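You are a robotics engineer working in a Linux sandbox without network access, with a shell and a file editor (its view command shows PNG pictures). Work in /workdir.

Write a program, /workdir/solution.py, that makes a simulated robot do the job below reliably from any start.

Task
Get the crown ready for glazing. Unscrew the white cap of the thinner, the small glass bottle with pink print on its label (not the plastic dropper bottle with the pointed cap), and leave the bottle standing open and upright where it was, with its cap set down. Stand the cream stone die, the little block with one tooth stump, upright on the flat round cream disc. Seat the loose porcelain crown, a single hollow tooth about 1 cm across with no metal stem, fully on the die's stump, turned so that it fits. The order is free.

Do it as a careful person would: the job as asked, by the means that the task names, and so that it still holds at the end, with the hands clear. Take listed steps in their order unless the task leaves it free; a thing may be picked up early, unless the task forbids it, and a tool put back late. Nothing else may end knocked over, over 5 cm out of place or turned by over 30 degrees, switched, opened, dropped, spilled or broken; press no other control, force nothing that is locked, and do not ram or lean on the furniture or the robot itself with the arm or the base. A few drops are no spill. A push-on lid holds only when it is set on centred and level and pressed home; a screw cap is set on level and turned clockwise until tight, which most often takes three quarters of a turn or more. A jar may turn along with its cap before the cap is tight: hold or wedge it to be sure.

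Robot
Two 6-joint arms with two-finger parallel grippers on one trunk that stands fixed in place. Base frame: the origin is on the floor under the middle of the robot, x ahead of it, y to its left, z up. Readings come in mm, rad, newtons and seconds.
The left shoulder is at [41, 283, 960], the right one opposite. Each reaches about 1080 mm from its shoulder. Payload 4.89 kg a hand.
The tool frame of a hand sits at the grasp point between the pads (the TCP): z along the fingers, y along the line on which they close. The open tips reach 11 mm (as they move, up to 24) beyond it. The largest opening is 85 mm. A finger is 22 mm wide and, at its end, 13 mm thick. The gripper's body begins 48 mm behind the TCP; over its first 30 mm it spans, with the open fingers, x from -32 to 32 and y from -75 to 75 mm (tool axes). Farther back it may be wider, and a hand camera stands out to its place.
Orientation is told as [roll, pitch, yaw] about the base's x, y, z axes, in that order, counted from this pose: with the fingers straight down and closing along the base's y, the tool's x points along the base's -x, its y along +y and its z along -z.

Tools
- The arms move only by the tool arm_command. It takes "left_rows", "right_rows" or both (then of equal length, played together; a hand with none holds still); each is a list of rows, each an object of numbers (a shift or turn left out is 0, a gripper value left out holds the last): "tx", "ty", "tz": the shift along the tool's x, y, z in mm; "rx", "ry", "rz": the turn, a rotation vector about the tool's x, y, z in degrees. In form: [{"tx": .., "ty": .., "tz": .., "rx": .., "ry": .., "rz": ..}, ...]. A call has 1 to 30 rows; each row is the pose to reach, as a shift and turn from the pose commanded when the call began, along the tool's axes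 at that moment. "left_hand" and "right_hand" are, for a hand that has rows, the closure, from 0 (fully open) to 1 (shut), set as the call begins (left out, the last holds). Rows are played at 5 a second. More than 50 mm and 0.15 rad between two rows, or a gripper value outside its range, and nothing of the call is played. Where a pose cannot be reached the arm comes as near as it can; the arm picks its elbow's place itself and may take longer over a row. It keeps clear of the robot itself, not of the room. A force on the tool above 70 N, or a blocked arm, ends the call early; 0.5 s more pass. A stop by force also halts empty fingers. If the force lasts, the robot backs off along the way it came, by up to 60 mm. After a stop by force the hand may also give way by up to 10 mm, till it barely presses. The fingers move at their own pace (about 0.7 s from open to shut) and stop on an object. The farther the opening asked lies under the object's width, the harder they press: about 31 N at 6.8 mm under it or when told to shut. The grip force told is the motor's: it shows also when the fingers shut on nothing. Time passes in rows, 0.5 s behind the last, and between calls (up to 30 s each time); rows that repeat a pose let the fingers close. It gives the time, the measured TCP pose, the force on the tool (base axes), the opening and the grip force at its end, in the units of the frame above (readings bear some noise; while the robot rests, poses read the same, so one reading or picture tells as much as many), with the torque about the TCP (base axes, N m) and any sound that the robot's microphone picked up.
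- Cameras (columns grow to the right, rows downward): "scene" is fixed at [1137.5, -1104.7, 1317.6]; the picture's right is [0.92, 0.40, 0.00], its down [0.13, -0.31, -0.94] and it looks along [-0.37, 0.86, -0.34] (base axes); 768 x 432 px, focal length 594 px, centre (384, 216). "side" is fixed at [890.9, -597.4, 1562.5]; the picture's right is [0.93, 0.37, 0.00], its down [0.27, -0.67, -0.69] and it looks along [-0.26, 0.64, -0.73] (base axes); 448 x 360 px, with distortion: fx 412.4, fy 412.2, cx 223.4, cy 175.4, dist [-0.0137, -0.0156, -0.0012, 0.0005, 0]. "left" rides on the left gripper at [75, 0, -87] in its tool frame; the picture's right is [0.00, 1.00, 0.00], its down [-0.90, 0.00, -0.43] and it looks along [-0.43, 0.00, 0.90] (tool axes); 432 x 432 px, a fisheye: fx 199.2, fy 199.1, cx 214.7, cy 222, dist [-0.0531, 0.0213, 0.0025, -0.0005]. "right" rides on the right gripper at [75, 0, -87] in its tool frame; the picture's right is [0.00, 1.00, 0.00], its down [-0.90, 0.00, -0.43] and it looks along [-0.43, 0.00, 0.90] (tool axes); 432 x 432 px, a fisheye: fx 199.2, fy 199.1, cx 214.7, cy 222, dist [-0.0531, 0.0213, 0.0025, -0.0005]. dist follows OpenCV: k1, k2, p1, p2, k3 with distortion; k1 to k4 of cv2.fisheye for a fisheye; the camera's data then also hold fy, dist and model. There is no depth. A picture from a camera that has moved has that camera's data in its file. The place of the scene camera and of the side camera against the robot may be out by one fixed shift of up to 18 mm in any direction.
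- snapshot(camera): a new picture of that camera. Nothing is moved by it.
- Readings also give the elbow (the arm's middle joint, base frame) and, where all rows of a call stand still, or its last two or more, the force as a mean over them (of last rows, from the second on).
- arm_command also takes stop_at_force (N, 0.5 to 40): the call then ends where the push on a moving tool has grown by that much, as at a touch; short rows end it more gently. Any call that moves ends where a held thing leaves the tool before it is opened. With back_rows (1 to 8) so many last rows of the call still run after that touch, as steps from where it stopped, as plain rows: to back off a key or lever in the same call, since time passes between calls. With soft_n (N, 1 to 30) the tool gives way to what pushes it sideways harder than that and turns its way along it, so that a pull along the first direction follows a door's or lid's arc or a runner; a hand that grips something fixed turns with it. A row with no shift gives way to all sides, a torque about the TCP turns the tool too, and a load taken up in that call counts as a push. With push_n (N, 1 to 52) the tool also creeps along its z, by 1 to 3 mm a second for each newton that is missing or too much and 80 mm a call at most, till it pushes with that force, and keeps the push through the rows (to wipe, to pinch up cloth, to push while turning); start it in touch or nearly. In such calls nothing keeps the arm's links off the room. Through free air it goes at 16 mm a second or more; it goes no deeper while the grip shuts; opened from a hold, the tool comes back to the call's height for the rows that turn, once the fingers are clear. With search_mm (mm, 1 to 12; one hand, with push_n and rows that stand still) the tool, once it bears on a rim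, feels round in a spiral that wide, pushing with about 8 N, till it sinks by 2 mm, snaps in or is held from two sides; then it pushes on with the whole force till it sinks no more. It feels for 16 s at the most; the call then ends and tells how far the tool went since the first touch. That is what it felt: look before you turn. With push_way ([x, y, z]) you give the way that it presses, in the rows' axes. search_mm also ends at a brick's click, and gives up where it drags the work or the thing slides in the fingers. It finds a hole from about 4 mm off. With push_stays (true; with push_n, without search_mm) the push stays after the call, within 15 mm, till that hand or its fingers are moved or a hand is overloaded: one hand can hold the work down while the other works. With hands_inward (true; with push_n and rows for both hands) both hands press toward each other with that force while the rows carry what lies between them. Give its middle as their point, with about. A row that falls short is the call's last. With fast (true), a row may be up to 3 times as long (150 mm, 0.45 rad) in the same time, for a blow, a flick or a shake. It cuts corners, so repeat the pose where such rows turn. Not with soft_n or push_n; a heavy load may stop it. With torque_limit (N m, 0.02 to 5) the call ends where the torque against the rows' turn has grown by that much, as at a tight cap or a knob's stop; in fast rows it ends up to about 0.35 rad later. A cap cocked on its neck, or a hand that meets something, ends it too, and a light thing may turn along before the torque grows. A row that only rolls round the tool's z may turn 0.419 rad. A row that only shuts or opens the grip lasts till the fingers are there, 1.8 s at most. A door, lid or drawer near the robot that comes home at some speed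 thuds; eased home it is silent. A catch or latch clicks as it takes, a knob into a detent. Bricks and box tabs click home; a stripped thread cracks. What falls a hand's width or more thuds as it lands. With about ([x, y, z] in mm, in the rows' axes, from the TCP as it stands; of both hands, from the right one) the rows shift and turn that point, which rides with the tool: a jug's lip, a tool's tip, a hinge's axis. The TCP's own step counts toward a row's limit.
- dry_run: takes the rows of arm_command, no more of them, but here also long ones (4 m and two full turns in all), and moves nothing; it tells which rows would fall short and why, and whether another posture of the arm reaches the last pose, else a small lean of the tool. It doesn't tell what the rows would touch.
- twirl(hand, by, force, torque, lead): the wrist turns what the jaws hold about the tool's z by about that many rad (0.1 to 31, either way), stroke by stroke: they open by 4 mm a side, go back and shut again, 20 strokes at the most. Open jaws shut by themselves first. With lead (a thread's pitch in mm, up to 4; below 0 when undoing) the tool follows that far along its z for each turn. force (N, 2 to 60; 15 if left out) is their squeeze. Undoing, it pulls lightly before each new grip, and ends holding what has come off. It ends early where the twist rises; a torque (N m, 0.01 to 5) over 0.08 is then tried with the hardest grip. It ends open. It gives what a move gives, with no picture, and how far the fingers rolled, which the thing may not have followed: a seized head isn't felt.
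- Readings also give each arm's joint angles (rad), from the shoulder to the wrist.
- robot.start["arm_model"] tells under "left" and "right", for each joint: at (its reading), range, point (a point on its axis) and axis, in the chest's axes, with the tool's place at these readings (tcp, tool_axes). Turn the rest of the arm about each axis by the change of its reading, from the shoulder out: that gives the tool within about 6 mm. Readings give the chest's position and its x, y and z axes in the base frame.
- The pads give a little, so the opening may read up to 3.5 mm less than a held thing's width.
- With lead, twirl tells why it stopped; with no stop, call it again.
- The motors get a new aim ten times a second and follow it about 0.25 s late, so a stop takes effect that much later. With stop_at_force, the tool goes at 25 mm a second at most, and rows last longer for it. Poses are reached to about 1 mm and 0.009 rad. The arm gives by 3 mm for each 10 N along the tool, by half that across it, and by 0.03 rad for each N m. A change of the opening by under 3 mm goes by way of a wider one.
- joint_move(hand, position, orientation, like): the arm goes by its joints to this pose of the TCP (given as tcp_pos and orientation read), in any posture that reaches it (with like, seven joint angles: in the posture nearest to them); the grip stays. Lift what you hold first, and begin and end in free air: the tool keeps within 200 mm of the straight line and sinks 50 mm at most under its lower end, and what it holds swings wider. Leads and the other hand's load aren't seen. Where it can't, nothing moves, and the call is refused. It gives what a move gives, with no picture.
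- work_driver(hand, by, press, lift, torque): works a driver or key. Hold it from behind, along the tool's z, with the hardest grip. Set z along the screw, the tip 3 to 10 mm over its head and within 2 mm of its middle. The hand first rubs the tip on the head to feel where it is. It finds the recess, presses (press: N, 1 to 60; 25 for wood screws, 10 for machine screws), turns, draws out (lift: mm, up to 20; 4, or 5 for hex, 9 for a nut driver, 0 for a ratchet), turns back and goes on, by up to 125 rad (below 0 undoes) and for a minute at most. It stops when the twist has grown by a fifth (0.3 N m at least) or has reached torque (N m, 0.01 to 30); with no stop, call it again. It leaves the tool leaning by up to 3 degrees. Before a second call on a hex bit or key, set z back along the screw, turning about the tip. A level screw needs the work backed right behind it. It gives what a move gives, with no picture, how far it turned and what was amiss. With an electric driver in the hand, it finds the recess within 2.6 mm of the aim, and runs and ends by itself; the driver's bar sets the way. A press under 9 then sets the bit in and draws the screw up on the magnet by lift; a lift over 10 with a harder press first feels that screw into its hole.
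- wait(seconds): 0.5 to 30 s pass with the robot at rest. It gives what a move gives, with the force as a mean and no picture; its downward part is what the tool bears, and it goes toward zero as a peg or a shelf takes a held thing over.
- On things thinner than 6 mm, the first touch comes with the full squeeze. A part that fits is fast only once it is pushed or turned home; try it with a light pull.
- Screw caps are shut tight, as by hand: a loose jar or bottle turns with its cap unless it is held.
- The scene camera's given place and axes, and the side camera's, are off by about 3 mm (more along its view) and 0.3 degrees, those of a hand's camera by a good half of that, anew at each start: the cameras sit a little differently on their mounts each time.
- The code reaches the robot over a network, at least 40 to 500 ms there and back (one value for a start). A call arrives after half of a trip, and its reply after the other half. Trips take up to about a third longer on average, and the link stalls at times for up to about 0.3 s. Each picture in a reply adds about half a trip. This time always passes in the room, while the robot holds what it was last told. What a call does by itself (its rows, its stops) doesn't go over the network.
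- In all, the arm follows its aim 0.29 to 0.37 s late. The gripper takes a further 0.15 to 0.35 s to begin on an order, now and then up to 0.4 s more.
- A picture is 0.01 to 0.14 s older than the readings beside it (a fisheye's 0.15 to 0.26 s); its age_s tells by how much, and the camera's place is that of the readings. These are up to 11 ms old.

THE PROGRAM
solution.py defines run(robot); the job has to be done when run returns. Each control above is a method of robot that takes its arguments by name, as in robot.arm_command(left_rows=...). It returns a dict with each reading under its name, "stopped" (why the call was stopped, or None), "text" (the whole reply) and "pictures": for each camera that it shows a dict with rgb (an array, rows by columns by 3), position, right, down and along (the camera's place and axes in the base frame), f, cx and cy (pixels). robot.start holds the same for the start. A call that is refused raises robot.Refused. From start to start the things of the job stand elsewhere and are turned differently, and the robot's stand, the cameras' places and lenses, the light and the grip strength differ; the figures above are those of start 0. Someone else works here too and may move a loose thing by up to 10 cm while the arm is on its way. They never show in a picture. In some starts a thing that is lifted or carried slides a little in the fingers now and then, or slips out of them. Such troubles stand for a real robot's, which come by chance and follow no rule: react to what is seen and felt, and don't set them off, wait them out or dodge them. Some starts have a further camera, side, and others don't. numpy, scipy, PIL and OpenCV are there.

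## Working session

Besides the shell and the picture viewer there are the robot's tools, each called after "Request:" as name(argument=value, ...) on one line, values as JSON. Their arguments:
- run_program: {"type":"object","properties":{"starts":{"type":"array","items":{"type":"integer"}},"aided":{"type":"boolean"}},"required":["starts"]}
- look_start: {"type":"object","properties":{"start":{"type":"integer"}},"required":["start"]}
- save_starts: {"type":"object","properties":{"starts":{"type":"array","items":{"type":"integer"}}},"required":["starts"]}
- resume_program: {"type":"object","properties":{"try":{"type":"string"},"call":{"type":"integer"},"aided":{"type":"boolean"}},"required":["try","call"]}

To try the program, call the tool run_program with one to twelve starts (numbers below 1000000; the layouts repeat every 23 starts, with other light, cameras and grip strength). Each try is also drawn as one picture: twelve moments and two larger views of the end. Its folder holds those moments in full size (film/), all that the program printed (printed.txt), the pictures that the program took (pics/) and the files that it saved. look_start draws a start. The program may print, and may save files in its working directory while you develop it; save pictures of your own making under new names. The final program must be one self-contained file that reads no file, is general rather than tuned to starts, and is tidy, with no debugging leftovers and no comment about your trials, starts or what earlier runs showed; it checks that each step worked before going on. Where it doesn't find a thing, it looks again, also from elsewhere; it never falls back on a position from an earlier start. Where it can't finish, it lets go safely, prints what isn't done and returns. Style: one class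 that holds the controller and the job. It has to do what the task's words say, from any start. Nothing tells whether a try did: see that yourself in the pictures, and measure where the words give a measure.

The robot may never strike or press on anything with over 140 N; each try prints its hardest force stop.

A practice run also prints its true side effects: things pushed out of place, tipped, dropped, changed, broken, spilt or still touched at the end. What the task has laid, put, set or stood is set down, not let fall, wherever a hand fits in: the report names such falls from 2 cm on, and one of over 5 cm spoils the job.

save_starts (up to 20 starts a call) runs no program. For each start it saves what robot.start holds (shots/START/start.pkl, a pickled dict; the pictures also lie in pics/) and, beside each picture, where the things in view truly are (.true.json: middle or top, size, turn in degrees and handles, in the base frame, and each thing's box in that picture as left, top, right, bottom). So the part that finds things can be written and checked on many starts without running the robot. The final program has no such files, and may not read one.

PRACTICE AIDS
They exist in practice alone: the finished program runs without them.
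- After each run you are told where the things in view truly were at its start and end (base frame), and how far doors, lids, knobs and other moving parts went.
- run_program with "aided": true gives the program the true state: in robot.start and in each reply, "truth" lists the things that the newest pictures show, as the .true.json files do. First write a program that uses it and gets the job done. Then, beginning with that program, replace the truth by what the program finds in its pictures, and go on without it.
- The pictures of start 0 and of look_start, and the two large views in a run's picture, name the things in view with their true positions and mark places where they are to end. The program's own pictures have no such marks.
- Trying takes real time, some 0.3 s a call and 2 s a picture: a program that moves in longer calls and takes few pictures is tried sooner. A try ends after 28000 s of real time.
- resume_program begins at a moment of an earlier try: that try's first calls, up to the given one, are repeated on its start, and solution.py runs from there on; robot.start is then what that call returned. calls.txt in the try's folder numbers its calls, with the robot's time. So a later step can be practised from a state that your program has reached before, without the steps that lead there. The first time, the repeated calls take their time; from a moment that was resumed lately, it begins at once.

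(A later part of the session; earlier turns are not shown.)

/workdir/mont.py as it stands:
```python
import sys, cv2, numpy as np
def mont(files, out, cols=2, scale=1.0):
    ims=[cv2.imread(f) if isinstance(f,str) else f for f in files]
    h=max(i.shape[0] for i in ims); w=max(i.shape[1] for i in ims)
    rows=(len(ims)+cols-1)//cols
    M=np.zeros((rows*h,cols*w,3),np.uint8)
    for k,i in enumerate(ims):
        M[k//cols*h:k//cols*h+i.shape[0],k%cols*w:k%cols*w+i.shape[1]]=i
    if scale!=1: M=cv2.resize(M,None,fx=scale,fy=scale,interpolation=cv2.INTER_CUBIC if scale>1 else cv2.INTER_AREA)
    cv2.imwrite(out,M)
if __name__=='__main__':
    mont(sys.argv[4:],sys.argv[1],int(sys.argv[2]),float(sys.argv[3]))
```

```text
truly, parts that move: lamp head turns from 0 (shut) to 35 (open) degrees: -0 at the start, -0 to -0 on the way, -0 at the end; lower lamp arm turns from 0 (shut) to 25 (open) degrees: -0 at the start, -0 to -0 on the way, -0 at the end; ceramic-tipped tweezers leaf turns from 0 (shut) to 4 (open) degrees: 4.5 at the start, 4.5 to 4.5 on the way, 4.5 at the end; syringe plunger slides from 0 (shut) to 45 (open) mm: -0 at the start, -0 to -0 on the way, -0 at the end; lamp swivel turns from 0 (shut) to 100 (open) degrees: -0 at the start, -0 to -0 on the way, -0 at the end; locking tweezers leaf turns from 0 (shut) to 4 (open) degrees: 4.5 at the start, 4.5 to 4.5 on the way, 4.5 at the end; tweezers slide lock slides from 0 (shut) to 80 (open) mm: 0 at the start, 0 to 0 on the way, 0 at the end
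45 475.5 760
True
[ 894.84363159 -179.95867581] True [896.3, -179.1, 909.0]
[ 829.78980772 -114.90485194] True [828.3, -114.8, 910.4]
[764.73598385 -49.85102807] True [764.3, -49.7, 911.3]
[699.68215998  15.2027958 ] True [699.5, 13.2, 910.7]
[634.62833611  80.25661966] True [634.5, 80.3, 908.7]
[569.57451225 145.31044353] True [569.4, 144.8, 909.8]
True
False
time_s: 21.2
left_tcp_pos: [330.1, 380.2, 1001.0]
left_orientation: [0.0, 0.0, 0.0]
left_wrist_force: [0.4, 0.5, 0.0]
left_ft_torque: [-0.02, 0.0, -0.01]
left_grip_width: 85.2
left_grip_force: 0.0
left_joint angles: [-0.367, -0.627, 0.0, 2.354, 1.728, 1.571, -0.367]
left_elbow: [-168.1, 321.8, 1305.7]
right_tcp_pos: [540.1, 115.5, 783.9]
right_orientation: [0.002, 0.0, -0.78]
right_wrist_force: [-0.2, -0.1, 0.5]
right_ft_torque: [-0.02, 0.0, -0.01]
right_grip_width: 0.0
right_grip_force: 26.7
right_joint angles: [0.653, 0.77, 0.0, 1.457, 2.229, 1.571, 1.433]
right_elbow: [293.1, -234.0, 1264.9]
right joints allow a turn about the tool's z of: [1.571, -4.363]
chest position: [0.1, 0.1, 960.1]
[540.1, 115.5, 783.9] [-0.2, -0.1, 0.5]
True

start 4: the program ran to its end; ended at 27 s after 17 calls; force stops 0; side effects: none; picture: runs/010_start4/film.png
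truly, at the start (base frame, mm): thinner bottle middle [813.0, 7.0, 792.0], turned -45.0 degrees; stone die middle [777.0, 46.0, 773.0], turned -148.0 degrees; flat firing disc middle [859.0, -234.0, 764.0], turned 112.0 degrees; lamp head middle [660.0, 222.0, 1257.0], turned to -0.0 degrees (shut 0.0, open 35.0); glaze syringe middle [638.0, 304.0, 767.0], turned 137.0 degrees; syringe cap middle [601.0, 339.0, 767.0], turned 137.0 degrees; porcelain crown middle [665.0, 142.0, 765.0], turned -45.0 degrees; ceramic-tipped tweezers leaf middle [652.0, 317.0, 767.0], turned to 4.5 degrees (shut 0.0, open 4.0); syringe plunger middle [695.0, 250.0, 767.0], slid to -0.0 (shut 0.0, open 45.0); ceramic-tipped tweezers middle [658.0, 316.0, 761.0], turned -45.0 degrees; lower lamp arm middle [530.0, 584.0, 1046.0], turned to -0.0 degrees (shut 0.0, open 25.0); shade tab middle [748.0, 187.0, 762.0], turned 46.0 degrees; shade guide middle [671.0, 403.0, 766.0], turned 6.0 degrees; thin glaze brush middle [756.0, 283.0, 762.0], turned -47.0 degrees; lid middle [813.0, 7.0, 820.0], turned -45.0 degrees; mixing paper middle [802.0, 333.0, 780.0]
truly, at the end (base frame, mm): thinner bottle middle [813.0, 7.0, 792.0], turned -45.0 degrees; stone die middle [777.0, 46.0, 773.0], turned -148.0 degrees; flat firing disc middle [859.0, -234.0, 764.0], turned 112.0 degrees; porcelain crown middle [665.0, 142.0, 765.0], turned -45.0 degrees; glaze syringe middle [638.0, 304.0, 767.0], turned 137.0 degrees; syringe cap middle [601.0, 339.0, 767.0], turned 137.0 degrees; syringe plunger middle [695.0, 250.0, 767.0], slid to -0.0 (shut 0.0, open 45.0); ceramic-tipped tweezers leaf middle [652.0, 317.0, 767.0], turned to 4.5 degrees (shut 0.0, open 4.0); ceramic-tipped tweezers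 middle [658.0, 316.0, 761.0], turned -45.0 degrees; lower lamp arm middle [530.0, 584.0, 1046.0], turned to -0.0 degrees (shut 0.0, open 25.0); shade tab middle [748.0, 187.0, 762.0], turned 46.0 degrees; thin glaze brush middle [756.0, 283.0, 762.0], turned -47.0 degrees; shade guide middle [671.0, 403.0, 766.0], turned 6.0 degrees; lamp swivel middle [553.0, 590.0, 813.0], turned to -0.0 degrees (shut 0.0, open 100.0); lid middle [813.0, 7.0, 820.0], turned -45.0 degrees; shade tab middle [830.0, 109.0, 762.0], turned 33.0 degrees
truly, parts that move: lamp head turns from 0 (shut) to 35 (open) degrees: -0 at the start, -0 to -0 on the way, -0 at the end; ceramic-tipped tweezers leaf turns from 0 (shut) to 4 (open) degrees: 4.5 at the start, 4.5 to 4.5 on the way, 4.5 at the end; syringe plunger slides from 0 (shut) to 45 (open) mm: -0 at the start, -0 to -0 on the way, -0 at the end; lower lamp arm turns from 0 (shut) to 25 (open) degrees: -0 at the start, -0 to -0 on the way, -0 at the end; lamp swivel turns from 0 (shut) to 100 (open) degrees: -0 at the start, -0 to -0 on the way, -0 at the end; powder jar lid turns from 0 (shut) to 170 (open) degrees: 128 at the start, 128 to 128 on the way, 128 at the end; locking tweezers leaf turns from 0 (shut) to 4 (open) degrees: 4.5 at the start, 4.5 to 4.5 on the way, 4.5 at the end; tweezers slide lock slides from 0 (shut) to 80 (open) mm: 0 at the start, 0 to 0 on the way, 0 at the end
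45 424.5 765
True
[ 915.34972825 -272.58966415] True [914.1, -273.1, 915.3]
[ 831.91112807 -189.15106397] True [830.9, -188.5, 915.3]
[ 748.47252789 -105.71246379] True [748.5, -107.1, 915.6]
[665.03392771 -22.27386361] True [667.0, -19.6, 913.8]
[581.59532753  61.16473657] True [581.5, 60.9, 914.3]
[498.15672735 144.60333675] True [498.7, 144.9, 916.5]
True
False
time_s: 24.0
left_tcp_pos: [330.5, 379.6, 1001.4]
left_orientation: [0.0, 0.0, 0.002]
left_wrist_force: [0.1, 0.3, 0.3]
left_ft_torque: [0.03, 0.01, 0.01]
left_grip_width: 85.1
left_grip_force: 0.0
left_joint angles: [-0.365, -0.625, 0.0, 2.353, 1.726, 1.571, -0.363]
left_elbow: [-167.8, 323.1, 1306.9]
right_tcp_pos: [466.5, 116.1, 784.1]
right_orientation: [0.0, 0.0, -0.784]
right_wrist_force: [0.0, -0.1, 0.3]
right_ft_torque: [0.01, 0.02, -0.02]
right_grip_width: 0.0
right_grip_force: 33.3
right_joint angles: [0.721, 0.686, 0.0, 1.621, 2.306, 1.571, 1.506]
right_elbow: [258.1, -238.4, 1289.7]
right joints allow a turn about the tool's z of: [1.396, -4.538]
chest position: [0.1, -0.1, 960.1
[466.5, 116.1, 784.1] [0.0, -0.1, 0.3]
True

start 6: the program ran to its end; ended at 26 s after 17 calls; force stops 0; side effects: none; picture: runs/010_start6/film.png
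truly, at the start (base frame, mm): thinner bottle middle [813.0, -63.0, 792.0], turned -45.0 degrees; stone die middle [786.0, -133.0, 773.0], turned -139.0 degrees; flat firing disc middle [810.0, -212.0, 764.0], turned 17.0 degrees; lamp head middle [660.0, 151.0, 1257.0], turned to -0.0 degrees (shut 0.0, open 35.0); upper lamp arm middle [584.0, 369.0, 1281.0], turned to -0.0 degrees (shut 0.0, open 45.0); lamp button middle [676.0, 111.0, 1302.0], slid to -0.0 (shut 0.0, open 3.0); lower lamp arm middle [530.0, 513.0, 1046.0], turned to -0.0 degrees (shut 0.0, open 25.0); syringe cap middle [601.0, 268.0, 767.0], turned 137.0 degrees; glaze syringe middle [638.0, 233.0, 767.0], turned 137.0 degrees; ceramic-tipped tweezers leaf middle [652.0, 246.0, 767.0], turned to 4.5 degrees (shut 0.0, open 4.0); ceramic-tipped tweezers middle [658.0, 245.0, 761.0], turned -45.0 degrees; shade tab middle [599.0, 347.0, 767.0], turned 6.0 degrees; shade tab middle [608.0, 349.0, 767.0], turned 6.0 degrees; syringe plunger middle [695.0, 179.0, 767.0], slid to -0.0 (shut 0.0, open 45.0); shade tab middle [617.0, 351.0, 767.0], turned 6.0 degrees; shade tab middle [627.0, 349.0, 767.0], turned 6.0 degrees
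truly, at the end (base frame, mm): thinner bottle middle [813.0, -63.0, 792.0], turned -45.0 degrees; stone die middle [786.0, -133.0, 773.0], turned -139.0 degrees; flat firing disc middle [810.0, -212.0, 764.0], turned 17.0 degrees; lower lamp arm middle [530.0, 513.0, 1046.0], turned to -0.0 degrees (shut 0.0, open 25.0); syringe cap middle [601.0, 268.0, 767.0], turned 137.0 degrees; glaze syringe middle [638.0, 233.0, 767.0], turned 137.0 degrees; porcelain crown middle [665.0, 71.0, 765.0], turned -45.0 degrees; ceramic-tipped tweezers leaf middle [652.0, 246.0, 767.0], turned to 4.5 degrees (shut 0.0, open 4.0); ceramic-tipped tweezers middle [658.0, 245.0, 761.0], turned -45.0 degrees; syringe plunger middle [695.0, 179.0, 767.0], slid to -0.0 (shut 0.0, open 45.0); shade tab middle [599.0, 347.0, 767.0], turned 6.0 degrees; lamp swivel middle [553.0, 520.0, 813.0], turned to -0.0 degrees (shut 0.0, open 100.0); shade tab middle [608.0, 349.0, 767.0], turned 6.0 degrees; shade tab middle [617.0, 351.0, 767.0], turned 6.0 degrees; shade tab middle [627.0, 349.0, 767.0], turned 6.0 degrees; shade tab middle [748.0, 116.0, 762.0], turned 46.0 degrees
truly, parts that move: lamp head turns from 0 (shut) to 35 (open) degrees: -0 at the start, -0 to -0 on the way, -0 at the end; upper lamp arm turns from 0 (shut) to 45 (open) degrees: -0 at the start, -0 to -0 on the way, -0 at the end; lamp button slides from 0 (shut) to 3 (open) mm: -0 at the start, -0 to -0 on the way, -0 at the end; lower lamp arm turns from 0 (shut) to 25 (open) degrees: -0 at the start, -0 to -0 on the way, -0 at the end; ceramic-tipped tweezers leaf turns from 0 (shut) to 4 (open) degrees: 4.5 at the start, 4.5 to 4.5 on the way, 4.5 at the end; syringe plunger slides from 0 (shut) to 45 (open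) mm: -0 at the start, -0 to -0 on the way, -0 at the end; lamp swivel turns from 0 (shut) to 100 (open) degrees: -0 at the start, -0 to -0 on the way, -0 at the end; powder jar lid turns from 0 (shut) to 170 (open) degrees: 128 at the start, 128 to 128 on the way, 128 at the end
45 376.5 760
True
[ 923.83500962 -348.95719652] True [922.3, -349.5, 910.8]
[ 824.84006025 -249.96224715] True [824.5, -249.2, 908.5]
[ 725.84511089 -150.96729778] True [727.5, -150.2, 909.9]
[626.85016152 -51.97234842] True [626.5, -51.3, 911.3]
[527.85521216  47.02260095] True [528.7, 47.3, 909.3]
[428.86026279 146.01755032] True [427.5, 145.2, 909.7]
True
False
time_s: 24.5
left_tcp_pos: [330.9, 379.2, 1000.6]
left_orientation: [0.0, 0.0, 0.001]
left_wrist_force: [0.5, -0.4, 0.0]
left_ft_torque: [0.02, 0.04, 0.02]
left_grip_width: 85.2
left_grip_force: 0.1
left_joint angles: [-0.361, -0.623, 0.0, 2.354, 1.731, 1.571, -0.361]
left_elbow: [-170.7, 322.1, 1305.2]
right_tcp_pos: [400.7, 117.1, 784.0]
right_orientation: [0.005, -0.002, -0.782]
right_wrist_force: [0.3, 0.1, 1.7]
right_ft_torque: [-0.02, 0.0, -0.01]
right_grip_width: 0.0
right_grip_force: 34.7
right_joint angles: [0.794, 0.62, 0.0, 1.749, 2.375, 1.573, 1.576]
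right_elbow: [228.4, -237.4, 1310.1]
right joints allow a turn about the tool's z of: [1.396, -4.538]
chest position: [-0.2, -0.0, 
[400.7, 117.1, 784.0] [0.3, 0.1, 1.7]
True

start 9: the program ran to its end; ended at 24 s after 17 calls; force stops 0; side effects: none; picture: runs/010_start9/film.png
truly, at the start (base frame, mm): thinner bottle middle [849.0, -99.0, 792.0], turned -45.0 degrees; stone die middle [533.0, -7.0, 773.0], turned -141.0 degrees; flat firing disc middle [850.0, -301.0, 764.0], turned 94.0 degrees; lamp head middle [695.0, 115.0, 1257.0], turned to -0.0 degrees (shut 0.0, open 35.0); lamp button middle [712.0, 76.0, 1302.0], slid to -0.0 (shut 0.0, open 3.0); syringe cap middle [636.0, 232.0, 767.0], turned 137.0 degrees; glaze syringe middle [673.0, 197.0, 767.0], turned 137.0 degrees; lower lamp arm middle [565.0, 478.0, 1046.0], turned to -0.0 degrees (shut 0.0, open 25.0); ceramic-tipped tweezers leaf middle [688.0, 210.0, 767.0], turned to 4.5 degrees (shut 0.0, open 4.0); ceramic-tipped tweezers middle [694.0, 210.0, 761.0], turned -45.0 degrees; porcelain crown middle [700.0, 35.0, 765.0], turned -45.0 degrees; syringe plunger middle [730.0, 143.0, 767.0], slid to -0.0 (shut 0.0, open 45.0); shade guide middle [706.0, 296.0, 766.0], turned 5.0 degrees; shade tab middle [784.0, 81.0, 762.0], turned 46.0 degrees; thin glaze brush middle [792.0, 177.0, 762.0], turned -47.0 degrees; lid middle [849.0, -99.0, 820.0], turned -45.0 degrees
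truly, at the end (base frame, mm): thinner bottle middle [849.0, -99.0, 792.0], turned -45.0 degrees; stone die middle [533.0, -7.0, 773.0], turned -141.0 degrees; flat firing disc middle [850.0, -301.0, 764.0], turned 94.0 degrees; lower lamp arm middle [565.0, 478.0, 1046.0], turned to -0.0 degrees (shut 0.0, open 25.0); syringe cap middle [636.0, 232.0, 767.0], turned 137.0 degrees; glaze syringe middle [673.0, 197.0, 767.0], turned 137.0 degrees; ceramic-tipped tweezers leaf middle [688.0, 210.0, 767.0], turned to 4.5 degrees (shut 0.0, open 4.0); ceramic-tipped tweezers middle [694.0, 210.0, 761.0], turned -45.0 degrees; porcelain crown middle [700.0, 35.0, 765.0], turned -45.0 degrees; shade tab middle [634.0, 311.0, 767.0], turned 5.0 degrees; shade tab middle [643.0, 313.0, 767.0], turned 5.0 degrees; lamp swivel middle [589.0, 484.0, 813.0], turned to -0.0 degrees (shut 0.0, open 100.0); shade tab middle [653.0, 315.0, 767.0], turned 5.0 degrees; syringe plunger middle [730.0, 143.0, 767.0], slid to -0.0 (shut 0.0, open 45.0); shade tab middle [662.0, 314.0, 767.0], turned 5.0 degrees; shade tab middle [681.0, 318.0, 767.0], turned 5.0 degrees
truly, parts that move: lamp head turns from 0 (shut) to 35 (open) degrees: -0 at the start, -0 to -0 on the way, -0 at the end; lamp button slides from 0 (shut) to 3 (open) mm: -0 at the start, -0 to -0 on the way, -0 at the end; lower lamp arm turns from 0 (shut) to 25 (open) degrees: -0 at the start, -0 to -0 on the way, -0 at the end; ceramic-tipped tweezers leaf turns from 0 (shut) to 4 (open) degrees: 4.5 at the start, 4.5 to 4.5 on the way, 4.5 at the end; syringe plunger slides from 0 (shut) to 45 (open) mm: -0 at the start, -0 to -0 on the way, -0 at the end; lamp swivel turns from 0 (shut) to 100 (open) degrees: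 -0 at the start, -0 to -0 on the way, -0 at the end; locking tweezers leaf turns from 0 (shut) to 4 (open) degrees: 4.5 at the start, 4.5 to 4.5 on the way, 4.5 at the end; powder jar lid turns from 0 (shut) to 170 (open) degrees: 128 at the start, 128 to 128 on the way, 128 at the end
45 373.5 755
True
[ 921.71368928 -351.07851686] True [920.4, -348.7, 905.0]
[ 822.71873991 -252.08356749] True [823.5, -251.9, 904.6]
[ 723.72379054 -153.08861813] True [724.8, -157.4, 906.9]
[624.72884118 -54.09366876] True [626.4, -51.7, 903.2]
[525.73389181  44.90128061] True [524.1, 44.2, 904.4]
[426.73894245 143.89622997] True [425.9, 144.9, 904.2]
True
False
time_s: 22.7
left_tcp_pos: [327.7, 381.5, 997.1]
left_orientation: [0.0, 0.0, 0.0]
left_wrist_force: [-0.1, -0.2, -0.2]
left_ft_torque: [0.0, 0.0, 0.0]
left_grip_width: 85.3
left_grip_force: 0.1
left_joint angles: [-0.375, -0.635, 0.0, 2.367, 1.731, 1.571, -0.375]
left_elbow: [-170.4, 320.8, 1304.8]
right_tcp_pos: [398.2, 113.9, 783.9]
right_orientation: [-0.002, -0.002, -0.784]
right_wrist_force: [0.5, 0.7, 0.4]
right_ft_torque: [0.0, 0.01, -0.02]
right_grip_width: 0.0
right_grip_force: 33.3
right_joint angles: [0.792, 0.614, 0.0, 1.756, 2.368, 1.573, 1.578]
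right_elbow: [228.8, -239.2, 1306.9]
right joints allow a turn about the tool's z of: [1.396, -4.538]
chest position: [0.1, -0.0, 959.
[398.2, 113.9, 783.9] [0.5, 0.7, 0.4]
True

start 12: the program ran to its end; ended at 22 s after 17 calls; force stops 0; side effects: none; picture: runs/010_start12/film.png
truly, at the start (base frame, mm): thinner bottle middle [813.0, -64.0, 792.0], turned -45.0 degrees; stone die middle [610.0, 189.0, 773.0], turned -49.0 degrees; flat firing disc middle [747.0, -104.0, 764.0], turned 27.0 degrees; lower lamp arm middle [530.0, 513.0, 1046.0], turned to -0.0 degrees (shut 0.0, open 25.0); syringe cap middle [601.0, 268.0, 767.0], turned 137.0 degrees; shade tab middle [599.0, 346.0, 767.0], turned 5.0 degrees; glaze syringe middle [638.0, 233.0, 767.0], turned 137.0 degrees; shade tab middle [608.0, 348.0, 767.0], turned 5.0 degrees; ceramic-tipped tweezers leaf middle [652.0, 246.0, 767.0], turned to 4.5 degrees (shut 0.0, open 4.0); shade tab middle [617.0, 350.0, 767.0], turned 5.0 degrees; ceramic-tipped tweezers middle [658.0, 245.0, 761.0], turned -45.0 degrees; shade tab middle [627.0, 349.0, 767.0], turned 5.0 degrees; lamp head middle [660.0, 151.0, 1257.0], turned to -0.0 degrees (shut 0.0, open 35.0); shade tab middle [645.0, 353.0, 767.0], turned 5.0 degrees; shade guide middle [671.0, 332.0, 766.0], turned 5.0 degrees; shade tab middle [655.0, 352.0, 767.0], turned 5.0 degrees
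truly, at the end (base frame, mm): thinner bottle middle [813.0, -64.0, 792.0], turned -45.0 degrees; stone die middle [610.0, 189.0, 773.0], turned -49.0 degrees; flat firing disc middle [747.0, -104.0, 764.0], turned 27.0 degrees; lower lamp arm middle [530.0, 513.0, 1046.0], turned to -0.0 degrees (shut 0.0, open 25.0); syringe cap middle [601.0, 268.0, 767.0], turned 137.0 degrees; glaze syringe middle [638.0, 233.0, 767.0], turned 137.0 degrees; porcelain crown middle [665.0, 71.0, 765.0], turned -45.0 degrees; ceramic-tipped tweezers leaf middle [652.0, 246.0, 767.0], turned to 4.5 degrees (shut 0.0, open 4.0); ceramic-tipped tweezers middle [658.0, 245.0, 761.0], turned -45.0 degrees; syringe plunger middle [695.0, 179.0, 767.0], slid to -0.0 (shut 0.0, open 45.0); shade tab middle [599.0, 346.0, 767.0], turned 5.0 degrees; lamp swivel middle [553.0, 519.0, 813.0], turned to -0.0 degrees (shut 0.0, open 100.0); shade tab middle [608.0, 348.0, 767.0], turned 5.0 degrees; shade tab middle [617.0, 350.0, 767.0], turned 5.0 degrees; shade tab middle [627.0, 349.0, 767.0], turned 5.0 degrees; shade tab middle [749.0, 116.0, 762.0], turned 46.0 degrees
truly, parts that move: lower lamp arm turns from 0 (shut) to 25 (open) degrees: -0 at the start, -0 to -0 on the way, -0 at the end; ceramic-tipped tweezers leaf turns from 0 (shut) to 4 (open) degrees: 4.5 at the start, 4.5 to 4.5 on the way, 4.5 at the end; lamp head turns from 0 (shut) to 35 (open) degrees: -0 at the start, -0 to -0 on the way, -0 at the end; lamp swivel turns from 0 (shut) to 100 (open) degrees: -0 at the start, -0 to -0 on the way, -0 at the end; powder jar lid turns from 0 (shut) to 170 (open) degrees: 128 at the start, 128 to 128 on the way, 128 at the end; locking tweezers leaf turns from 0 (shut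) to 4 (open) degrees: 4.5 at the start, 4.5 to 4.5 on the way, 4.5 at the end; tweezers slide lock slides from 0 (shut) to 80 (open) mm: 0 at the start, 0 to 0 on the way, 0 at the end; syringe plunger slides from 0 (shut) to 45 (open) mm: -0 at the start, -0 to -0 on the way, -0 at the end
45 376.5 755
True
[ 923.83500962 -348.95719652] True [922.5, -348.5, 904.2]
[ 824.84006025 -249.96224715] True [825.2, -249.2, 904.7]
[ 725.84511089 -150.96729778] True [727.2, -151.3, 905.2]
[626.85016152 -51.97234842] True [627.2, -53.5, 905.4]
[527.85521216  47.02260095] True [526.7, 46.0, 904.5]
[428.86026279 146.01755032] True [428.6, 146.8, 902.7]
True
False
time_s: 19.8
left_tcp_pos: [329.4, 379.2, 1000.2]
left_orientation: [0.0, 0.0, 0.0]
left_wrist_force: [-0.1, 0.2, 0.7]
left_ft_torque: [-0.01, 0.03, 0.01]
left_grip_width: 85.4
left_grip_force: 0.2
left_joint angles: [-0.365, -0.628, 0.0, 2.358, 1.728, 1.571, -0.365]
left_elbow: [-169.0, 323.9, 1305.1]
right_tcp_pos: [398.7, 115.8, 783.9]
right_orientation: [-0.003, 0.002, -0.788]
right_wrist_force: [0.0, 0.5, 0.3]
right_ft_torque: [0.03, 0.03, 0.01]
right_grip_width: 0.2
right_grip_force: 27.3
right_joint angles: [0.794, 0.618, 0.0, 1.749, 2.363, 1.569, 1.58]
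right_elbow: [230.7, -238.4, 1307.1]
right joints allow a turn about the tool's z of: [1.396, -4.538]
chest position: [0.0, -0.1, 959
[398.7, 115.8, 783.9] [0.0, 0.5, 0.3]
True

start 13: the program ran to its end; ended at 22 s after 17 calls; force stops 0; side effects: none; picture: runs/010_start13/film.png
truly, at the start (base frame, mm): thinner bottle middle [813.0, -63.0, 792.0], turned -45.0 degrees; stone die middle [795.0, -125.0, 773.0], turned -77.0 degrees; flat firing disc middle [948.0, -339.0, 764.0], turned 58.0 degrees; lamp head middle [660.0, 151.0, 1257.0], turned to -0.0 degrees (shut 0.0, open 35.0); syringe cap middle [601.0, 268.0, 767.0], turned 137.0 degrees; glaze syringe middle [638.0, 233.0, 767.0], turned 137.0 degrees; lower lamp arm middle [530.0, 513.0, 1046.0], turned to -0.0 degrees (shut 0.0, open 25.0); ceramic-tipped tweezers leaf middle [652.0, 246.0, 767.0], turned to 4.5 degrees (shut 0.0, open 4.0); ceramic-tipped tweezers middle [658.0, 245.0, 761.0], turned -45.0 degrees; syringe plunger middle [695.0, 179.0, 767.0], slid to -0.0 (shut 0.0, open 45.0); porcelain crown middle [665.0, 71.0, 765.0], turned -45.0 degrees; shade guide middle [671.0, 332.0, 766.0], turned 6.0 degrees; shade tab middle [748.0, 116.0, 762.0], turned 46.0 degrees; thin glaze brush middle [757.0, 212.0, 762.0], turned -47.0 degrees; mixing paper middle [802.0, 262.0, 780.0]; lamp swivel middle [553.0, 520.0, 813.0], turned to -0.0 degrees (shut 0.0, open 100.0)
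truly, at the end (base frame, mm): thinner bottle middle [813.0, -63.0, 792.0], turned -45.0 degrees; stone die middle [795.0, -125.0, 773.0], turned -77.0 degrees; flat firing disc middle [948.0, -339.0, 764.0], turned 58.0 degrees; lower lamp arm middle [530.0, 513.0, 1046.0], turned to -0.0 degrees (shut 0.0, open 25.0); syringe cap middle [601.0, 268.0, 767.0], turned 137.0 degrees; glaze syringe middle [638.0, 233.0, 767.0], turned 137.0 degrees; porcelain crown middle [665.0, 71.0, 765.0], turned -45.0 degrees; ceramic-tipped tweezers leaf middle [652.0, 246.0, 767.0], turned to 4.5 degrees (shut 0.0, open 4.0); ceramic-tipped tweezers middle [658.0, 245.0, 761.0], turned -45.0 degrees; syringe plunger middle [695.0, 179.0, 767.0], slid to -0.0 (shut 0.0, open 45.0); lamp swivel middle [553.0, 520.0, 813.0], turned to -0.0 degrees (shut 0.0, open 100.0); shade tab middle [599.0, 347.0, 767.0], turned 6.0 degrees; shade tab middle [608.0, 349.0, 767.0], turned 6.0 degrees; shade tab middle [617.0, 351.0, 767.0], turned 6.0 degrees; shade tab middle [627.0, 349.0, 767.0], turned 6.0 degrees; shade tab middle [748.0, 116.0, 762.0], turned 46.0 degrees
truly, parts that move: lamp head turns from 0 (shut) to 35 (open) degrees: -0 at the start, -0 to -0 on the way, -0 at the end; lower lamp arm turns from 0 (shut) to 25 (open) degrees: -0 at the start, -0 to -0 on the way, -0 at the end; ceramic-tipped tweezers leaf turns from 0 (shut) to 4 (open) degrees: 4.5 at the start, 4.5 to 4.5 on the way, 4.5 at the end; syringe plunger slides from 0 (shut) to 45 (open) mm: -0 at the start, -0 to -0 on the way, -0 at the end; lamp swivel turns from 0 (shut) to 100 (open) degrees: -0 at the start, -0 to -0 on the way, -0 at the end; powder jar lid turns from 0 (shut) to 170 (open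) degrees: 128 at the start, 128 to 128 on the way, 128 at the end; tweezers slide lock slides from 0 (shut) to 80 (open) mm: 0 at the start, 0 to 0 on the way, 0 at the end; locking tweezers leaf turns from 0 (shut) to 4 (open) degrees: 4.5 at the start, 4.5 to 4.5 on the way, 4.5 at the end
45 373.5 760
True
[ 921.71368928 -351.07851686] True [922.1, -348.9, 907.7]
[ 822.71873991 -252.08356749] True [821.3, -254.0, 910.8]
[ 723.72379054 -153.08861813] True [725.5, -153.6, 912.5]
[624.72884118 -54.09366876] True [621.9, -53.4, 909.1]
[525.73389181  44.90128061] True [527.4, 44.6, 909.7]
[426.73894245 143.89622997] True [427.3, 144.1, 913.3]
True
False
time_s: 20.9
left_tcp_pos: [331.0, 380.1, 998.4]
left_orientation: [0.0, 0.0, 0.002]
left_wrist_force: [-0.2, 0.5, 0.1]
left_ft_torque: [0.01, 0.02, 0.01]
left_grip_width: 85.2
left_grip_force: 0.0
left_joint angles: [-0.367, -0.623, 0.0, 2.36, 1.737, 1.571, -0.365]
left_elbow: [-170.1, 323.2, 1305.4]
right_tcp_pos: [395.9, 115.3, 783.9]
right_orientation: [-0.005, -0.004, -0.786]
right_wrist_force: [0.1, -0.2, 0.5]
right_ft_torque: [0.01, 0.01, -0.03]
right_grip_width: 0.0
right_grip_force: 26.6
right_joint angles: [0.798, 0.614, 0.0, 1.754, 2.363, 1.574, 1.583]
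right_elbow: [225.8, -239.4, 1308.7]
right joints allow a turn about the tool's z of: [1.396, -4.538]
chest position: [-0.1, 0.1, 
[395.9, 115.3, 783.9] [0.1, -0.2, 0.5]
True

start 19: the program ran to its end; ended at 28 s after 17 calls; force stops 0; side effects: none; picture: runs/010_start19/film.png
truly, at the start (base frame, mm): thinner bottle middle [849.0, -28.0, 792.0], turned -45.0 degrees; stone die middle [666.0, -56.0, 773.0], turned 68.0 degrees; flat firing disc middle [775.0, -55.0, 764.0], turned 42.0 degrees; syringe cap middle [636.0, 303.0, 767.0], turned 137.0 degrees; glaze syringe middle [673.0, 268.0, 767.0], turned 137.0 degrees; ceramic-tipped tweezers leaf middle [688.0, 281.0, 767.0], turned to 4.5 degrees (shut 0.0, open 4.0); ceramic-tipped tweezers middle [694.0, 280.0, 761.0], turned -45.0 degrees; lower lamp arm middle [565.0, 548.0, 1046.0], turned to -0.0 degrees (shut 0.0, open 25.0); lamp head middle [695.0, 186.0, 1257.0], turned to -0.0 degrees (shut 0.0, open 35.0); shade guide middle [706.0, 367.0, 766.0], turned 5.0 degrees; syringe plunger middle [730.0, 214.0, 767.0], slid to -0.0 (shut 0.0, open 45.0); porcelain crown middle [700.0, 106.0, 765.0], turned -45.0 degrees; thin glaze brush middle [792.0, 247.0, 762.0], turned -47.0 degrees; shade tab middle [784.0, 152.0, 762.0], turned 46.0 degrees; lamp swivel middle [589.0, 555.0, 813.0], turned to -0.0 degrees (shut 0.0, open 100.0); mixing paper middle [837.0, 297.0, 780.0]
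truly, at the end (base frame, mm): thinner bottle middle [849.0, -28.0, 792.0], turned -45.0 degrees; stone die middle [666.0, -56.0, 773.0], turned 68.0 degrees; flat firing disc middle [775.0, -55.0, 764.0], turned 42.0 degrees; porcelain crown middle [700.0, 106.0, 765.0], turned -45.0 degrees; syringe cap middle [636.0, 303.0, 767.0], turned 137.0 degrees; glaze syringe middle [673.0, 268.0, 767.0], turned 137.0 degrees; ceramic-tipped tweezers leaf middle [688.0, 281.0, 767.0], turned to 4.5 degrees (shut 0.0, open 4.0); ceramic-tipped tweezers middle [694.0, 280.0, 761.0], turned -45.0 degrees; syringe plunger middle [730.0, 214.0, 767.0], slid to -0.0 (shut 0.0, open 45.0); lower lamp arm middle [565.0, 548.0, 1046.0], turned to -0.0 degrees (shut 0.0, open 25.0); shade tab middle [784.0, 152.0, 762.0], turned 46.0 degrees; shade guide middle [706.0, 367.0, 766.0], turned 5.0 degrees; thin glaze brush middle [792.0, 247.0, 762.0], turned -47.0 degrees; lamp swivel middle [589.0, 555.0, 813.0], turned to -0.0 degrees (shut 0.0, open 100.0); shade tab middle [866.0, 73.0, 762.0], turned 33.0 degrees; lid middle [849.0, -28.0, 820.0], turned -45.0 degrees
truly, parts that move: ceramic-tipped tweezers leaf turns from 0 (shut) to 4 (open) degrees: 4.5 at the start, 4.5 to 4.5 on the way, 4.5 at the end; lower lamp arm turns from 0 (shut) to 25 (open) degrees: -0 at the start, -0 to -0 on the way, -0 at the end; lamp head turns from 0 (shut) to 35 (open) degrees: -0 at the start, -0 to -0 on the way, -0 at the end; syringe plunger slides from 0 (shut) to 45 (open) mm: -0 at the start, -0 to -0 on the way, -0 at the end; lamp swivel turns from 0 (shut) to 100 (open) degrees: -0 at the start, -0 to -0 on the way, -0 at the end; locking tweezers leaf turns from 0 (shut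) to 4 (open) degrees: 4.5 at the start, 4.5 to 4.5 on the way, 4.5 at the end; powder jar lid turns from 0 (shut) to 170 (open) degrees: 128 at the start, 128 to 128 on the way, 128 at the end; tweezers slide lock slides from 0 (shut) to 80 (open) mm: 0 at the start, 0 to 0 on the way, 0 at the end
45 427.5 755
True
[ 910.39998078 -263.39727599] True [909.7, -258.2, 904.1]
[ 828.37559416 -181.37288937] True [828.4, -183.6, 905.7]
[746.35120754 -99.34850276] True [743.7, -103.2, 906.0]
[664.32682092 -17.32411614] True [668.6, -16.0, 905.4]
[582.30243431  64.70027048] True [584.0, 64.3, 903.4]
[500.27804769 146.7246571 ] True [499.6, 145.6, 902.4]
True
False
time_s: 25.1
left_tcp_pos: [326.3, 378.3, 1001.1]
left_orientation: [0.0, 0.0, 0.0]
left_wrist_force: [-1.0, -0.3, 0.3]
left_ft_torque: [0.0, -0.04, -0.02]
left_grip_width: 85.3
left_grip_force: 0.1
left_joint angles: [-0.365, -0.641, 0.0, 2.358, 1.719, 1.571, -0.365]
left_elbow: [-175.1, 322.0, 1296.7]
right_tcp_pos: [467.8, 116.0, 783.8]
right_orientation: [0.003, 0.0, -0.791]
right_wrist_force: [1.1, 0.3, 0.1]
right_ft_torque: [-0.01, 0.01, -0.01]
right_grip_width: 0.0
right_grip_force: 32.2
right_joint angles: [0.721, 0.686, 0.0, 1.623, 2.311, 1.571, 1.51]
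right_elbow: [254.7, -237.2, 1290.9]
right joints allow a turn about the tool's z of: [1.396, -4.538]
chest position: [0.1, -0.0, 960
[467.8, 116.0, 783.8] [1.1, 0.3, 0.1]
True

start 22: the program ran to its end; ended at 28 s after 17 calls; force stops 0; side effects: none; picture: runs/010_start22/film.png
truly, at the start (base frame, mm): thinner bottle middle [849.0, 42.0, 792.0], turned -45.0 degrees; stone die middle [584.0, 282.0, 773.0], turned 141.0 degrees; flat firing disc middle [875.0, -182.0, 764.0], turned -60.0 degrees; lamp head middle [695.0, 257.0, 1257.0], turned to -0.0 degrees (shut 0.0, open 35.0); syringe cap middle [636.0, 374.0, 767.0], turned 137.0 degrees; glaze syringe middle [673.0, 339.0, 767.0], turned 137.0 degrees; ceramic-tipped tweezers leaf middle [688.0, 352.0, 767.0], turned to 4.5 degrees (shut 0.0, open 4.0); ceramic-tipped tweezers middle [694.0, 351.0, 761.0], turned -45.0 degrees; porcelain crown middle [700.0, 177.0, 765.0], turned -45.0 degrees; syringe plunger middle [730.0, 285.0, 767.0], slid to -0.0 (shut 0.0, open 45.0); shade tab middle [634.0, 452.0, 767.0], turned 5.0 degrees; lower lamp arm middle [565.0, 619.0, 1046.0], turned to -0.0 degrees (shut 0.0, open 25.0); shade tab middle [643.0, 454.0, 767.0], turned 5.0 degrees; shade guide middle [706.0, 438.0, 766.0], turned 5.0 degrees; shade tab middle [784.0, 222.0, 762.0], turned 46.0 degrees; thin glaze brush middle [792.0, 318.0, 762.0], turned -47.0 degrees
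truly, at the end (base frame, mm): thinner bottle middle [849.0, 42.0, 792.0], turned -45.0 degrees; stone die middle [584.0, 282.0, 773.0], turned 141.0 degrees; flat firing disc middle [875.0, -182.0, 764.0], turned -60.0 degrees; porcelain crown middle [700.0, 177.0, 765.0], turned -45.0 degrees; syringe plunger middle [730.0, 285.0, 767.0], slid to -0.0 (shut 0.0, open 45.0); glaze syringe middle [673.0, 339.0, 767.0], turned 137.0 degrees; shade tab middle [784.0, 222.0, 762.0], turned 46.0 degrees; syringe cap middle [636.0, 374.0, 767.0], turned 137.0 degrees; ceramic-tipped tweezers leaf middle [688.0, 352.0, 767.0], turned to 4.5 degrees (shut 0.0, open 4.0); ceramic-tipped tweezers middle [694.0, 351.0, 761.0], turned -45.0 degrees; lid middle [849.0, 42.0, 820.0], turned -45.0 degrees; shade tab middle [866.0, 144.0, 762.0], turned 33.0 degrees; thin glaze brush middle [792.0, 318.0, 762.0], turned -47.0 degrees; lower lamp arm middle [565.0, 619.0, 1046.0], turned to -0.0 degrees (shut 0.0, open 25.0); shade tab middle [876.0, 161.0, 762.0], turned 55.0 degrees; shade tab middle [634.0, 452.0, 767.0], turned 5.0 degrees
truly, parts that move: lamp head turns from 0 (shut) to 35 (open) degrees: -0 at the start, -0 to -0 on the way, -0 at the end; ceramic-tipped tweezers leaf turns from 0 (shut) to 4 (open) degrees: 4.5 at the start, 4.5 to 4.5 on the way, 4.5 at the end; syringe plunger slides from 0 (shut) to 45 (open) mm: -0 at the start, -0 to -0 on the way, -0 at the end; lower lamp arm turns from 0 (shut) to 25 (open) degrees: -0 at the start, -0 to -0 on the way, -0 at the end; lamp swivel turns from 0 (shut) to 100 (open) degrees: -0 at the start, -0 to -0 on the way, -0 at the end; locking tweezers leaf turns from 0 (shut) to 4 (open) degrees: 4.5 at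 the start, 4.5 to 4.5 on the way, 4.5 at the end; tweezers slide lock slides from 0 (shut) to 80 (open) mm: 0 at the start, 0 to 0 on the way, 0 at the end; powder jar lid turns from 0 (shut) to 170 (open) degrees: 128 at the start, 128 to 128 on the way, 128 at the end
45 475.5 755
True
[ 894.84363159 -179.95867581] True [896.5, -179.4, 904.6]
[ 829.78980772 -114.90485194] True [827.8, -116.2, 905.9]
[764.73598385 -49.85102807] True [763.6, -51.3, 904.5]
[699.68215998  15.2027958 ] True [701.5, 16.6, 905.2]
[634.62833611  80.25661966] True [633.6, 80.2, 904.8]
[569.57451225 145.31044353] True [568.1, 145.2, 904.8]
True
False
time_s: 25.1
left_tcp_pos: [333.0, 379.2, 998.7]
left_orientation: [0.0, 0.0, 0.0]
left_wrist_force: [-0.2, 0.4, 0.2]
left_ft_torque: [-0.02, 0.0, 0.0]
left_grip_width: 85.2
left_grip_force: 0.0
left_joint angles: [-0.36, -0.614, 0.0, 2.356, 1.74, 1.571, -0.358]
left_elbow: [-164.1, 325.0, 1304.9]
right_tcp_pos: [539.5, 115.1, 783.9]
right_orientation: [-0.002, 0.001, -0.789]
right_wrist_force: [-0.1, 0.1, 1.0]
right_ft_torque: [-0.02, 0.01, -0.06]
right_grip_width: 0.1
right_grip_force: 28.2
right_joint angles: [0.653, 0.77, 0.0, 1.457, 2.225, 1.569, 1.442]
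right_elbow: [292.1, -235.7, 1265.9]
right joints allow a turn about the tool's z of: [1.571, -4.363]
chest position: [-0.1, 0.3, 959.9
[539.5, 115.1, 783.9] [-0.1, 0.1, 1.0]
True

start 27: the program ran to its end; ended at 21 s after 17 calls; force stops 0; side effects: none; picture: runs/010_start27/film.png
truly, at the start (base frame, mm): thinner bottle middle [813.0, 7.0, 792.0], turned -45.0 degrees; stone die middle [777.0, 46.0, 773.0], turned -148.0 degrees; flat firing disc middle [859.0, -234.0, 764.0], turned 112.0 degrees; lamp head middle [660.0, 221.0, 1257.0], turned to -0.0 degrees (shut 0.0, open 35.0); syringe cap middle [601.0, 338.0, 767.0], turned 137.0 degrees; glaze syringe middle [638.0, 303.0, 767.0], turned 137.0 degrees; lower lamp arm middle [530.0, 584.0, 1046.0], turned to -0.0 degrees (shut 0.0, open 25.0); ceramic-tipped tweezers leaf middle [652.0, 316.0, 767.0], turned to 4.5 degrees (shut 0.0, open 4.0); ceramic-tipped tweezers middle [658.0, 316.0, 761.0], turned -45.0 degrees; porcelain crown middle [665.0, 141.0, 765.0], turned -45.0 degrees; syringe plunger middle [695.0, 249.0, 767.0], slid to -0.0 (shut 0.0, open 45.0); shade guide middle [671.0, 402.0, 766.0], turned 5.0 degrees; shade tab middle [749.0, 187.0, 762.0], turned 46.0 degrees; thin glaze brush middle [757.0, 283.0, 762.0], turned -47.0 degrees; lid middle [813.0, 7.0, 820.0], turned -45.0 degrees; mixing paper middle [802.0, 332.0, 780.0]
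truly, at the end (base frame, mm): thinner bottle middle [813.0, 7.0, 792.0], turned -45.0 degrees; stone die middle [777.0, 46.0, 773.0], turned -148.0 degrees; flat firing disc middle [859.0, -234.0, 764.0], turned 112.0 degrees; porcelain crown middle [665.0, 141.0, 765.0], turned -45.0 degrees; glaze syringe middle [638.0, 303.0, 767.0], turned 137.0 degrees; syringe cap middle [601.0, 338.0, 767.0], turned 137.0 degrees; syringe plunger middle [695.0, 249.0, 767.0], slid to -0.0 (shut 0.0, open 45.0); ceramic-tipped tweezers leaf middle [652.0, 316.0, 767.0], turned to 4.5 degrees (shut 0.0, open 4.0); ceramic-tipped tweezers middle [658.0, 316.0, 761.0], turned -45.0 degrees; lower lamp arm middle [530.0, 584.0, 1046.0], turned to -0.0 degrees (shut 0.0, open 25.0); shade tab middle [749.0, 187.0, 762.0], turned 46.0 degrees; thin glaze brush middle [757.0, 283.0, 762.0], turned -47.0 degrees; lamp swivel middle [553.0, 590.0, 813.0], turned to -0.0 degrees (shut 0.0, open 100.0); shade guide middle [671.0, 402.0, 766.0], turned 5.0 degrees; lid middle [813.0, 7.0, 820.0], turned -45.0 degrees; shade tab middle [830.0, 109.0, 762.0], turned 33.0 degrees
truly, parts that move: lamp head turns from 0 (shut) to 35 (open) degrees: -0 at the start, -0 to -0 on the way, -0 at the end; lower lamp arm turns from 0 (shut) to 25 (open) degrees: -0 at the start, -0 to -0 on the way, -0 at the end; ceramic-tipped tweezers leaf turns from 0 (shut) to 4 (open) degrees: 4.5 at the start, 4.5 to 4.5 on the way, 4.5 at the end; syringe plunger slides from 0 (shut) to 45 (open) mm: -0 at the start, -0 to -0 on the way, -0 at the end; lamp swivel turns from 0 (shut) to 100 (open) degrees: -0 at the start, -0 to -0 on the way, -0 at the end; tweezers slide lock slides from 0 (shut)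 to 80 (open) mm: 0 at the start, 0 to 0 on the way, 0 at the end; locking tweezers leaf turns from 0 (shut) to 4 (open) degrees: 4.5 at the start, 4.5 to 4.5 on the way, 4.5 at the end; powder jar lid turns from 0 (shut) to 170 (open) degrees: 128 at the start, 128 to 128 on the way, 128 at the end
45 421.5 730
True
[ 913.2284079  -274.71098449] True [910.7, -275.9, 879.6]
[ 828.37559416 -189.85817075] True [829.6, -189.3, 880.3]
[ 743.52278042 -105.00535701] True [743.0, -105.0, 879.1]
[658.66996668 -20.15254326] True [657.3, -21.6, 879.3]
[573.81715293  64.70027048] True [577.8, 68.6, 881.1]
[488.96433919 149.55308422] True [487.5, 150.2, 881.8]
True
False
time_s: 19.3
left_tcp_pos: [331.9, 380.6, 998.3]
left_orientation: [0.0, 0.0, 0.0]
left_wrist_force: [0.9, 0.5, -1.0]
left_ft_torque: [0.02, 0.0, -0.04]
left_grip_width: 85.2
left_grip_force: 0.0
left_joint angles: [-0.367, -0.62, 0.0, 2.36, 1.74, 1.571, -0.367]
left_elbow: [-169.5, 326.5, 1306.8]
right_tcp_pos: [459.0, 117.3, 783.8]
right_orientation: [0.0, 0.0, -0.787]
right_wrist_force: [0.3, -0.4, 0.8]
right_ft_torque: [0.0, 0.0, -0.04]
right_grip_width: 0.0
right_grip_force: 27.6
right_joint angles: [0.73, 0.679, 0.0, 1.635, 2.314, 1.571, 1.518]
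right_elbow: [251.6, -238.6, 1290.6]
right joints allow a turn about the tool's z of: [1.396, -4.538]
chest position: [0.1, 0.0, 960.0]
chest a
[459.0, 117.3, 783.8] [0.3, -0.4, 0.8]
True

start 33: the program ran to its end; ended at 20 s after 17 calls; force stops 0; side effects: none; picture: runs/010_start33/film.png
truly, at the start (base frame, mm): thinner bottle middle [884.0, 7.0, 792.0], turned -45.0 degrees; stone die middle [766.0, -15.0, 773.0], turned 37.0 degrees; flat firing disc middle [920.0, -194.0, 764.0], turned -95.0 degrees; lamp head middle [730.0, 221.0, 1257.0], turned to -0.0 degrees (shut 0.0, open 35.0); syringe cap middle [672.0, 338.0, 767.0], turned 137.0 degrees; glaze syringe middle [709.0, 303.0, 767.0], turned 137.0 degrees; ceramic-tipped tweezers leaf middle [723.0, 316.0, 767.0], turned to 4.5 degrees (shut 0.0, open 4.0); ceramic-tipped tweezers middle [729.0, 316.0, 761.0], turned -45.0 degrees; porcelain crown middle [735.0, 141.0, 765.0], turned -45.0 degrees; syringe plunger middle [766.0, 249.0, 767.0], slid to -0.0 (shut 0.0, open 45.0); lower lamp arm middle [601.0, 584.0, 1046.0], turned to -0.0 degrees (shut 0.0, open 25.0); shade guide middle [742.0, 402.0, 766.0], turned 5.0 degrees; shade tab middle [819.0, 187.0, 762.0], turned 46.0 degrees; thin glaze brush middle [827.0, 283.0, 762.0], turned -47.0 degrees; mixing paper middle [873.0, 332.0, 780.0]; palette lid middle [904.0, 293.0, 773.0], turned -48.0 degrees
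truly, at the end (base frame, mm): thinner bottle middle [884.0, 7.0, 792.0], turned -45.0 degrees; stone die middle [766.0, -15.0, 773.0], turned 37.0 degrees; flat firing disc middle [920.0, -194.0, 764.0], turned -95.0 degrees; porcelain crown middle [735.0, 141.0, 765.0], turned -45.0 degrees; glaze syringe middle [709.0, 303.0, 767.0], turned 137.0 degrees; syringe cap middle [672.0, 338.0, 767.0], turned 137.0 degrees; syringe plunger middle [766.0, 249.0, 767.0], slid to -0.0 (shut 0.0, open 45.0); ceramic-tipped tweezers leaf middle [723.0, 316.0, 767.0], turned to 4.5 degrees (shut 0.0, open 4.0); ceramic-tipped tweezers middle [729.0, 316.0, 761.0], turned -45.0 degrees; shade tab middle [819.0, 187.0, 762.0], turned 46.0 degrees; lower lamp arm middle [601.0, 584.0, 1046.0], turned to -0.0 degrees (shut 0.0, open 25.0); thin glaze brush middle [827.0, 283.0, 762.0], turned -47.0 degrees; shade guide middle [742.0, 402.0, 766.0], turned 5.0 degrees; lid middle [884.0, 7.0, 820.0], turned -45.0 degrees; shade tab middle [901.0, 109.0, 762.0], turned 33.0 degrees; shade tab middle [911.0, 126.0, 762.0], turned 55.0 degrees
truly, parts that move: lamp head turns from 0 (shut) to 35 (open) degrees: -0 at the start, -0 to -0 on the way, -0 at the end; ceramic-tipped tweezers leaf turns from 0 (shut) to 4 (open) degrees: 4.5 at the start, 4.5 to 4.5 on the way, 4.5 at the end; syringe plunger slides from 0 (shut) to 45 (open) mm: -0 at the start, -0 to -0 on the way, -0 at the end; lower lamp arm turns from 0 (shut) to 25 (open) degrees: -0 at the start, -0 to -0 on the way, -0 at the end; lamp swivel turns from 0 (shut) to 100 (open) degrees: -0 at the start, -0 to -0 on the way, -0 at the end; locking tweezers leaf turns from 0 (shut) to 4 (open) degrees: 4.5 at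 the start, 4.5 to 4.5 on the way, 4.5 at the end; tweezers slide lock slides from 0 (shut) to 80 (open) mm: 0 at the start, 0 to 0 on the way, 0 at the end; powder jar lid turns from 0 (shut) to 170 (open) degrees: 128 at the start, 128 to 128 on the way, 128 at the end
45 472.5 725
True
[ 892.72231125 -182.07999616] True [892.3, -183.3, 874.4]
[ 827.66848738 -117.02617229] True [827.2, -115.9, 875.6]
[762.61466351 -51.97234842] True [763.2, -50.0, 875.4]
[697.56083964  13.08147545] True [699.2, 12.2, 873.9]
[632.50701577  78.13529932] True [632.2, 79.5, 875.7]
[567.4531919  143.18912319] True [568.7, 141.0, 874.8]
True
False
time_s: 18.5
left_tcp_pos: [329.6, 379.2, 1000.9]
left_orientation: [0.0, 0.0, 0.0]
left_wrist_force: [0.1, 0.2, -0.6]
left_ft_torque: [0.03, -0.01, -0.03]
left_grip_width: 85.2
left_grip_force: 0.0
left_joint angles: [-0.365, -0.628, 0.0, 2.354, 1.728, 1.571, -0.365]
left_elbow: [-173.5, 327.6, 1303.3]
right_tcp_pos: [535.1, 112.4, 783.9]
right_orientation: [0.0, -0.001, -0.784]
right_wrist_force: [0.3, -0.7, 0.7]
right_ft_torque: [0.03, 0.04, 0.02]
right_grip_width: 0.1
right_grip_force: 26.6
right_joint angles: [0.654, 0.759, 0.0, 1.477, 2.236, 1.573, 1.436]
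right_elbow: [291.1, -234.1, 1267.8]
right joints allow a turn about the tool's z of: [1.571, -4.363]
chest position: [-0.1, -0.0, 9
[535.1, 112.4, 783.9] [0.3, -0.7, 0.7]
True
```

```bash
cd /workdir; cat > s1.py <<'EOF'
from vis import *
import sys
for n in sys.argv[1:]:
    L=pickle.load(open(f'runs/010_start{n}/log.pkl','rb'))
    mont([l['pic']['rgb'][...,::-1] for l in L[1:7]],f'v/s{n}.png',3)
EOF
python s1.py 0 22
```

```text
(no output)
```

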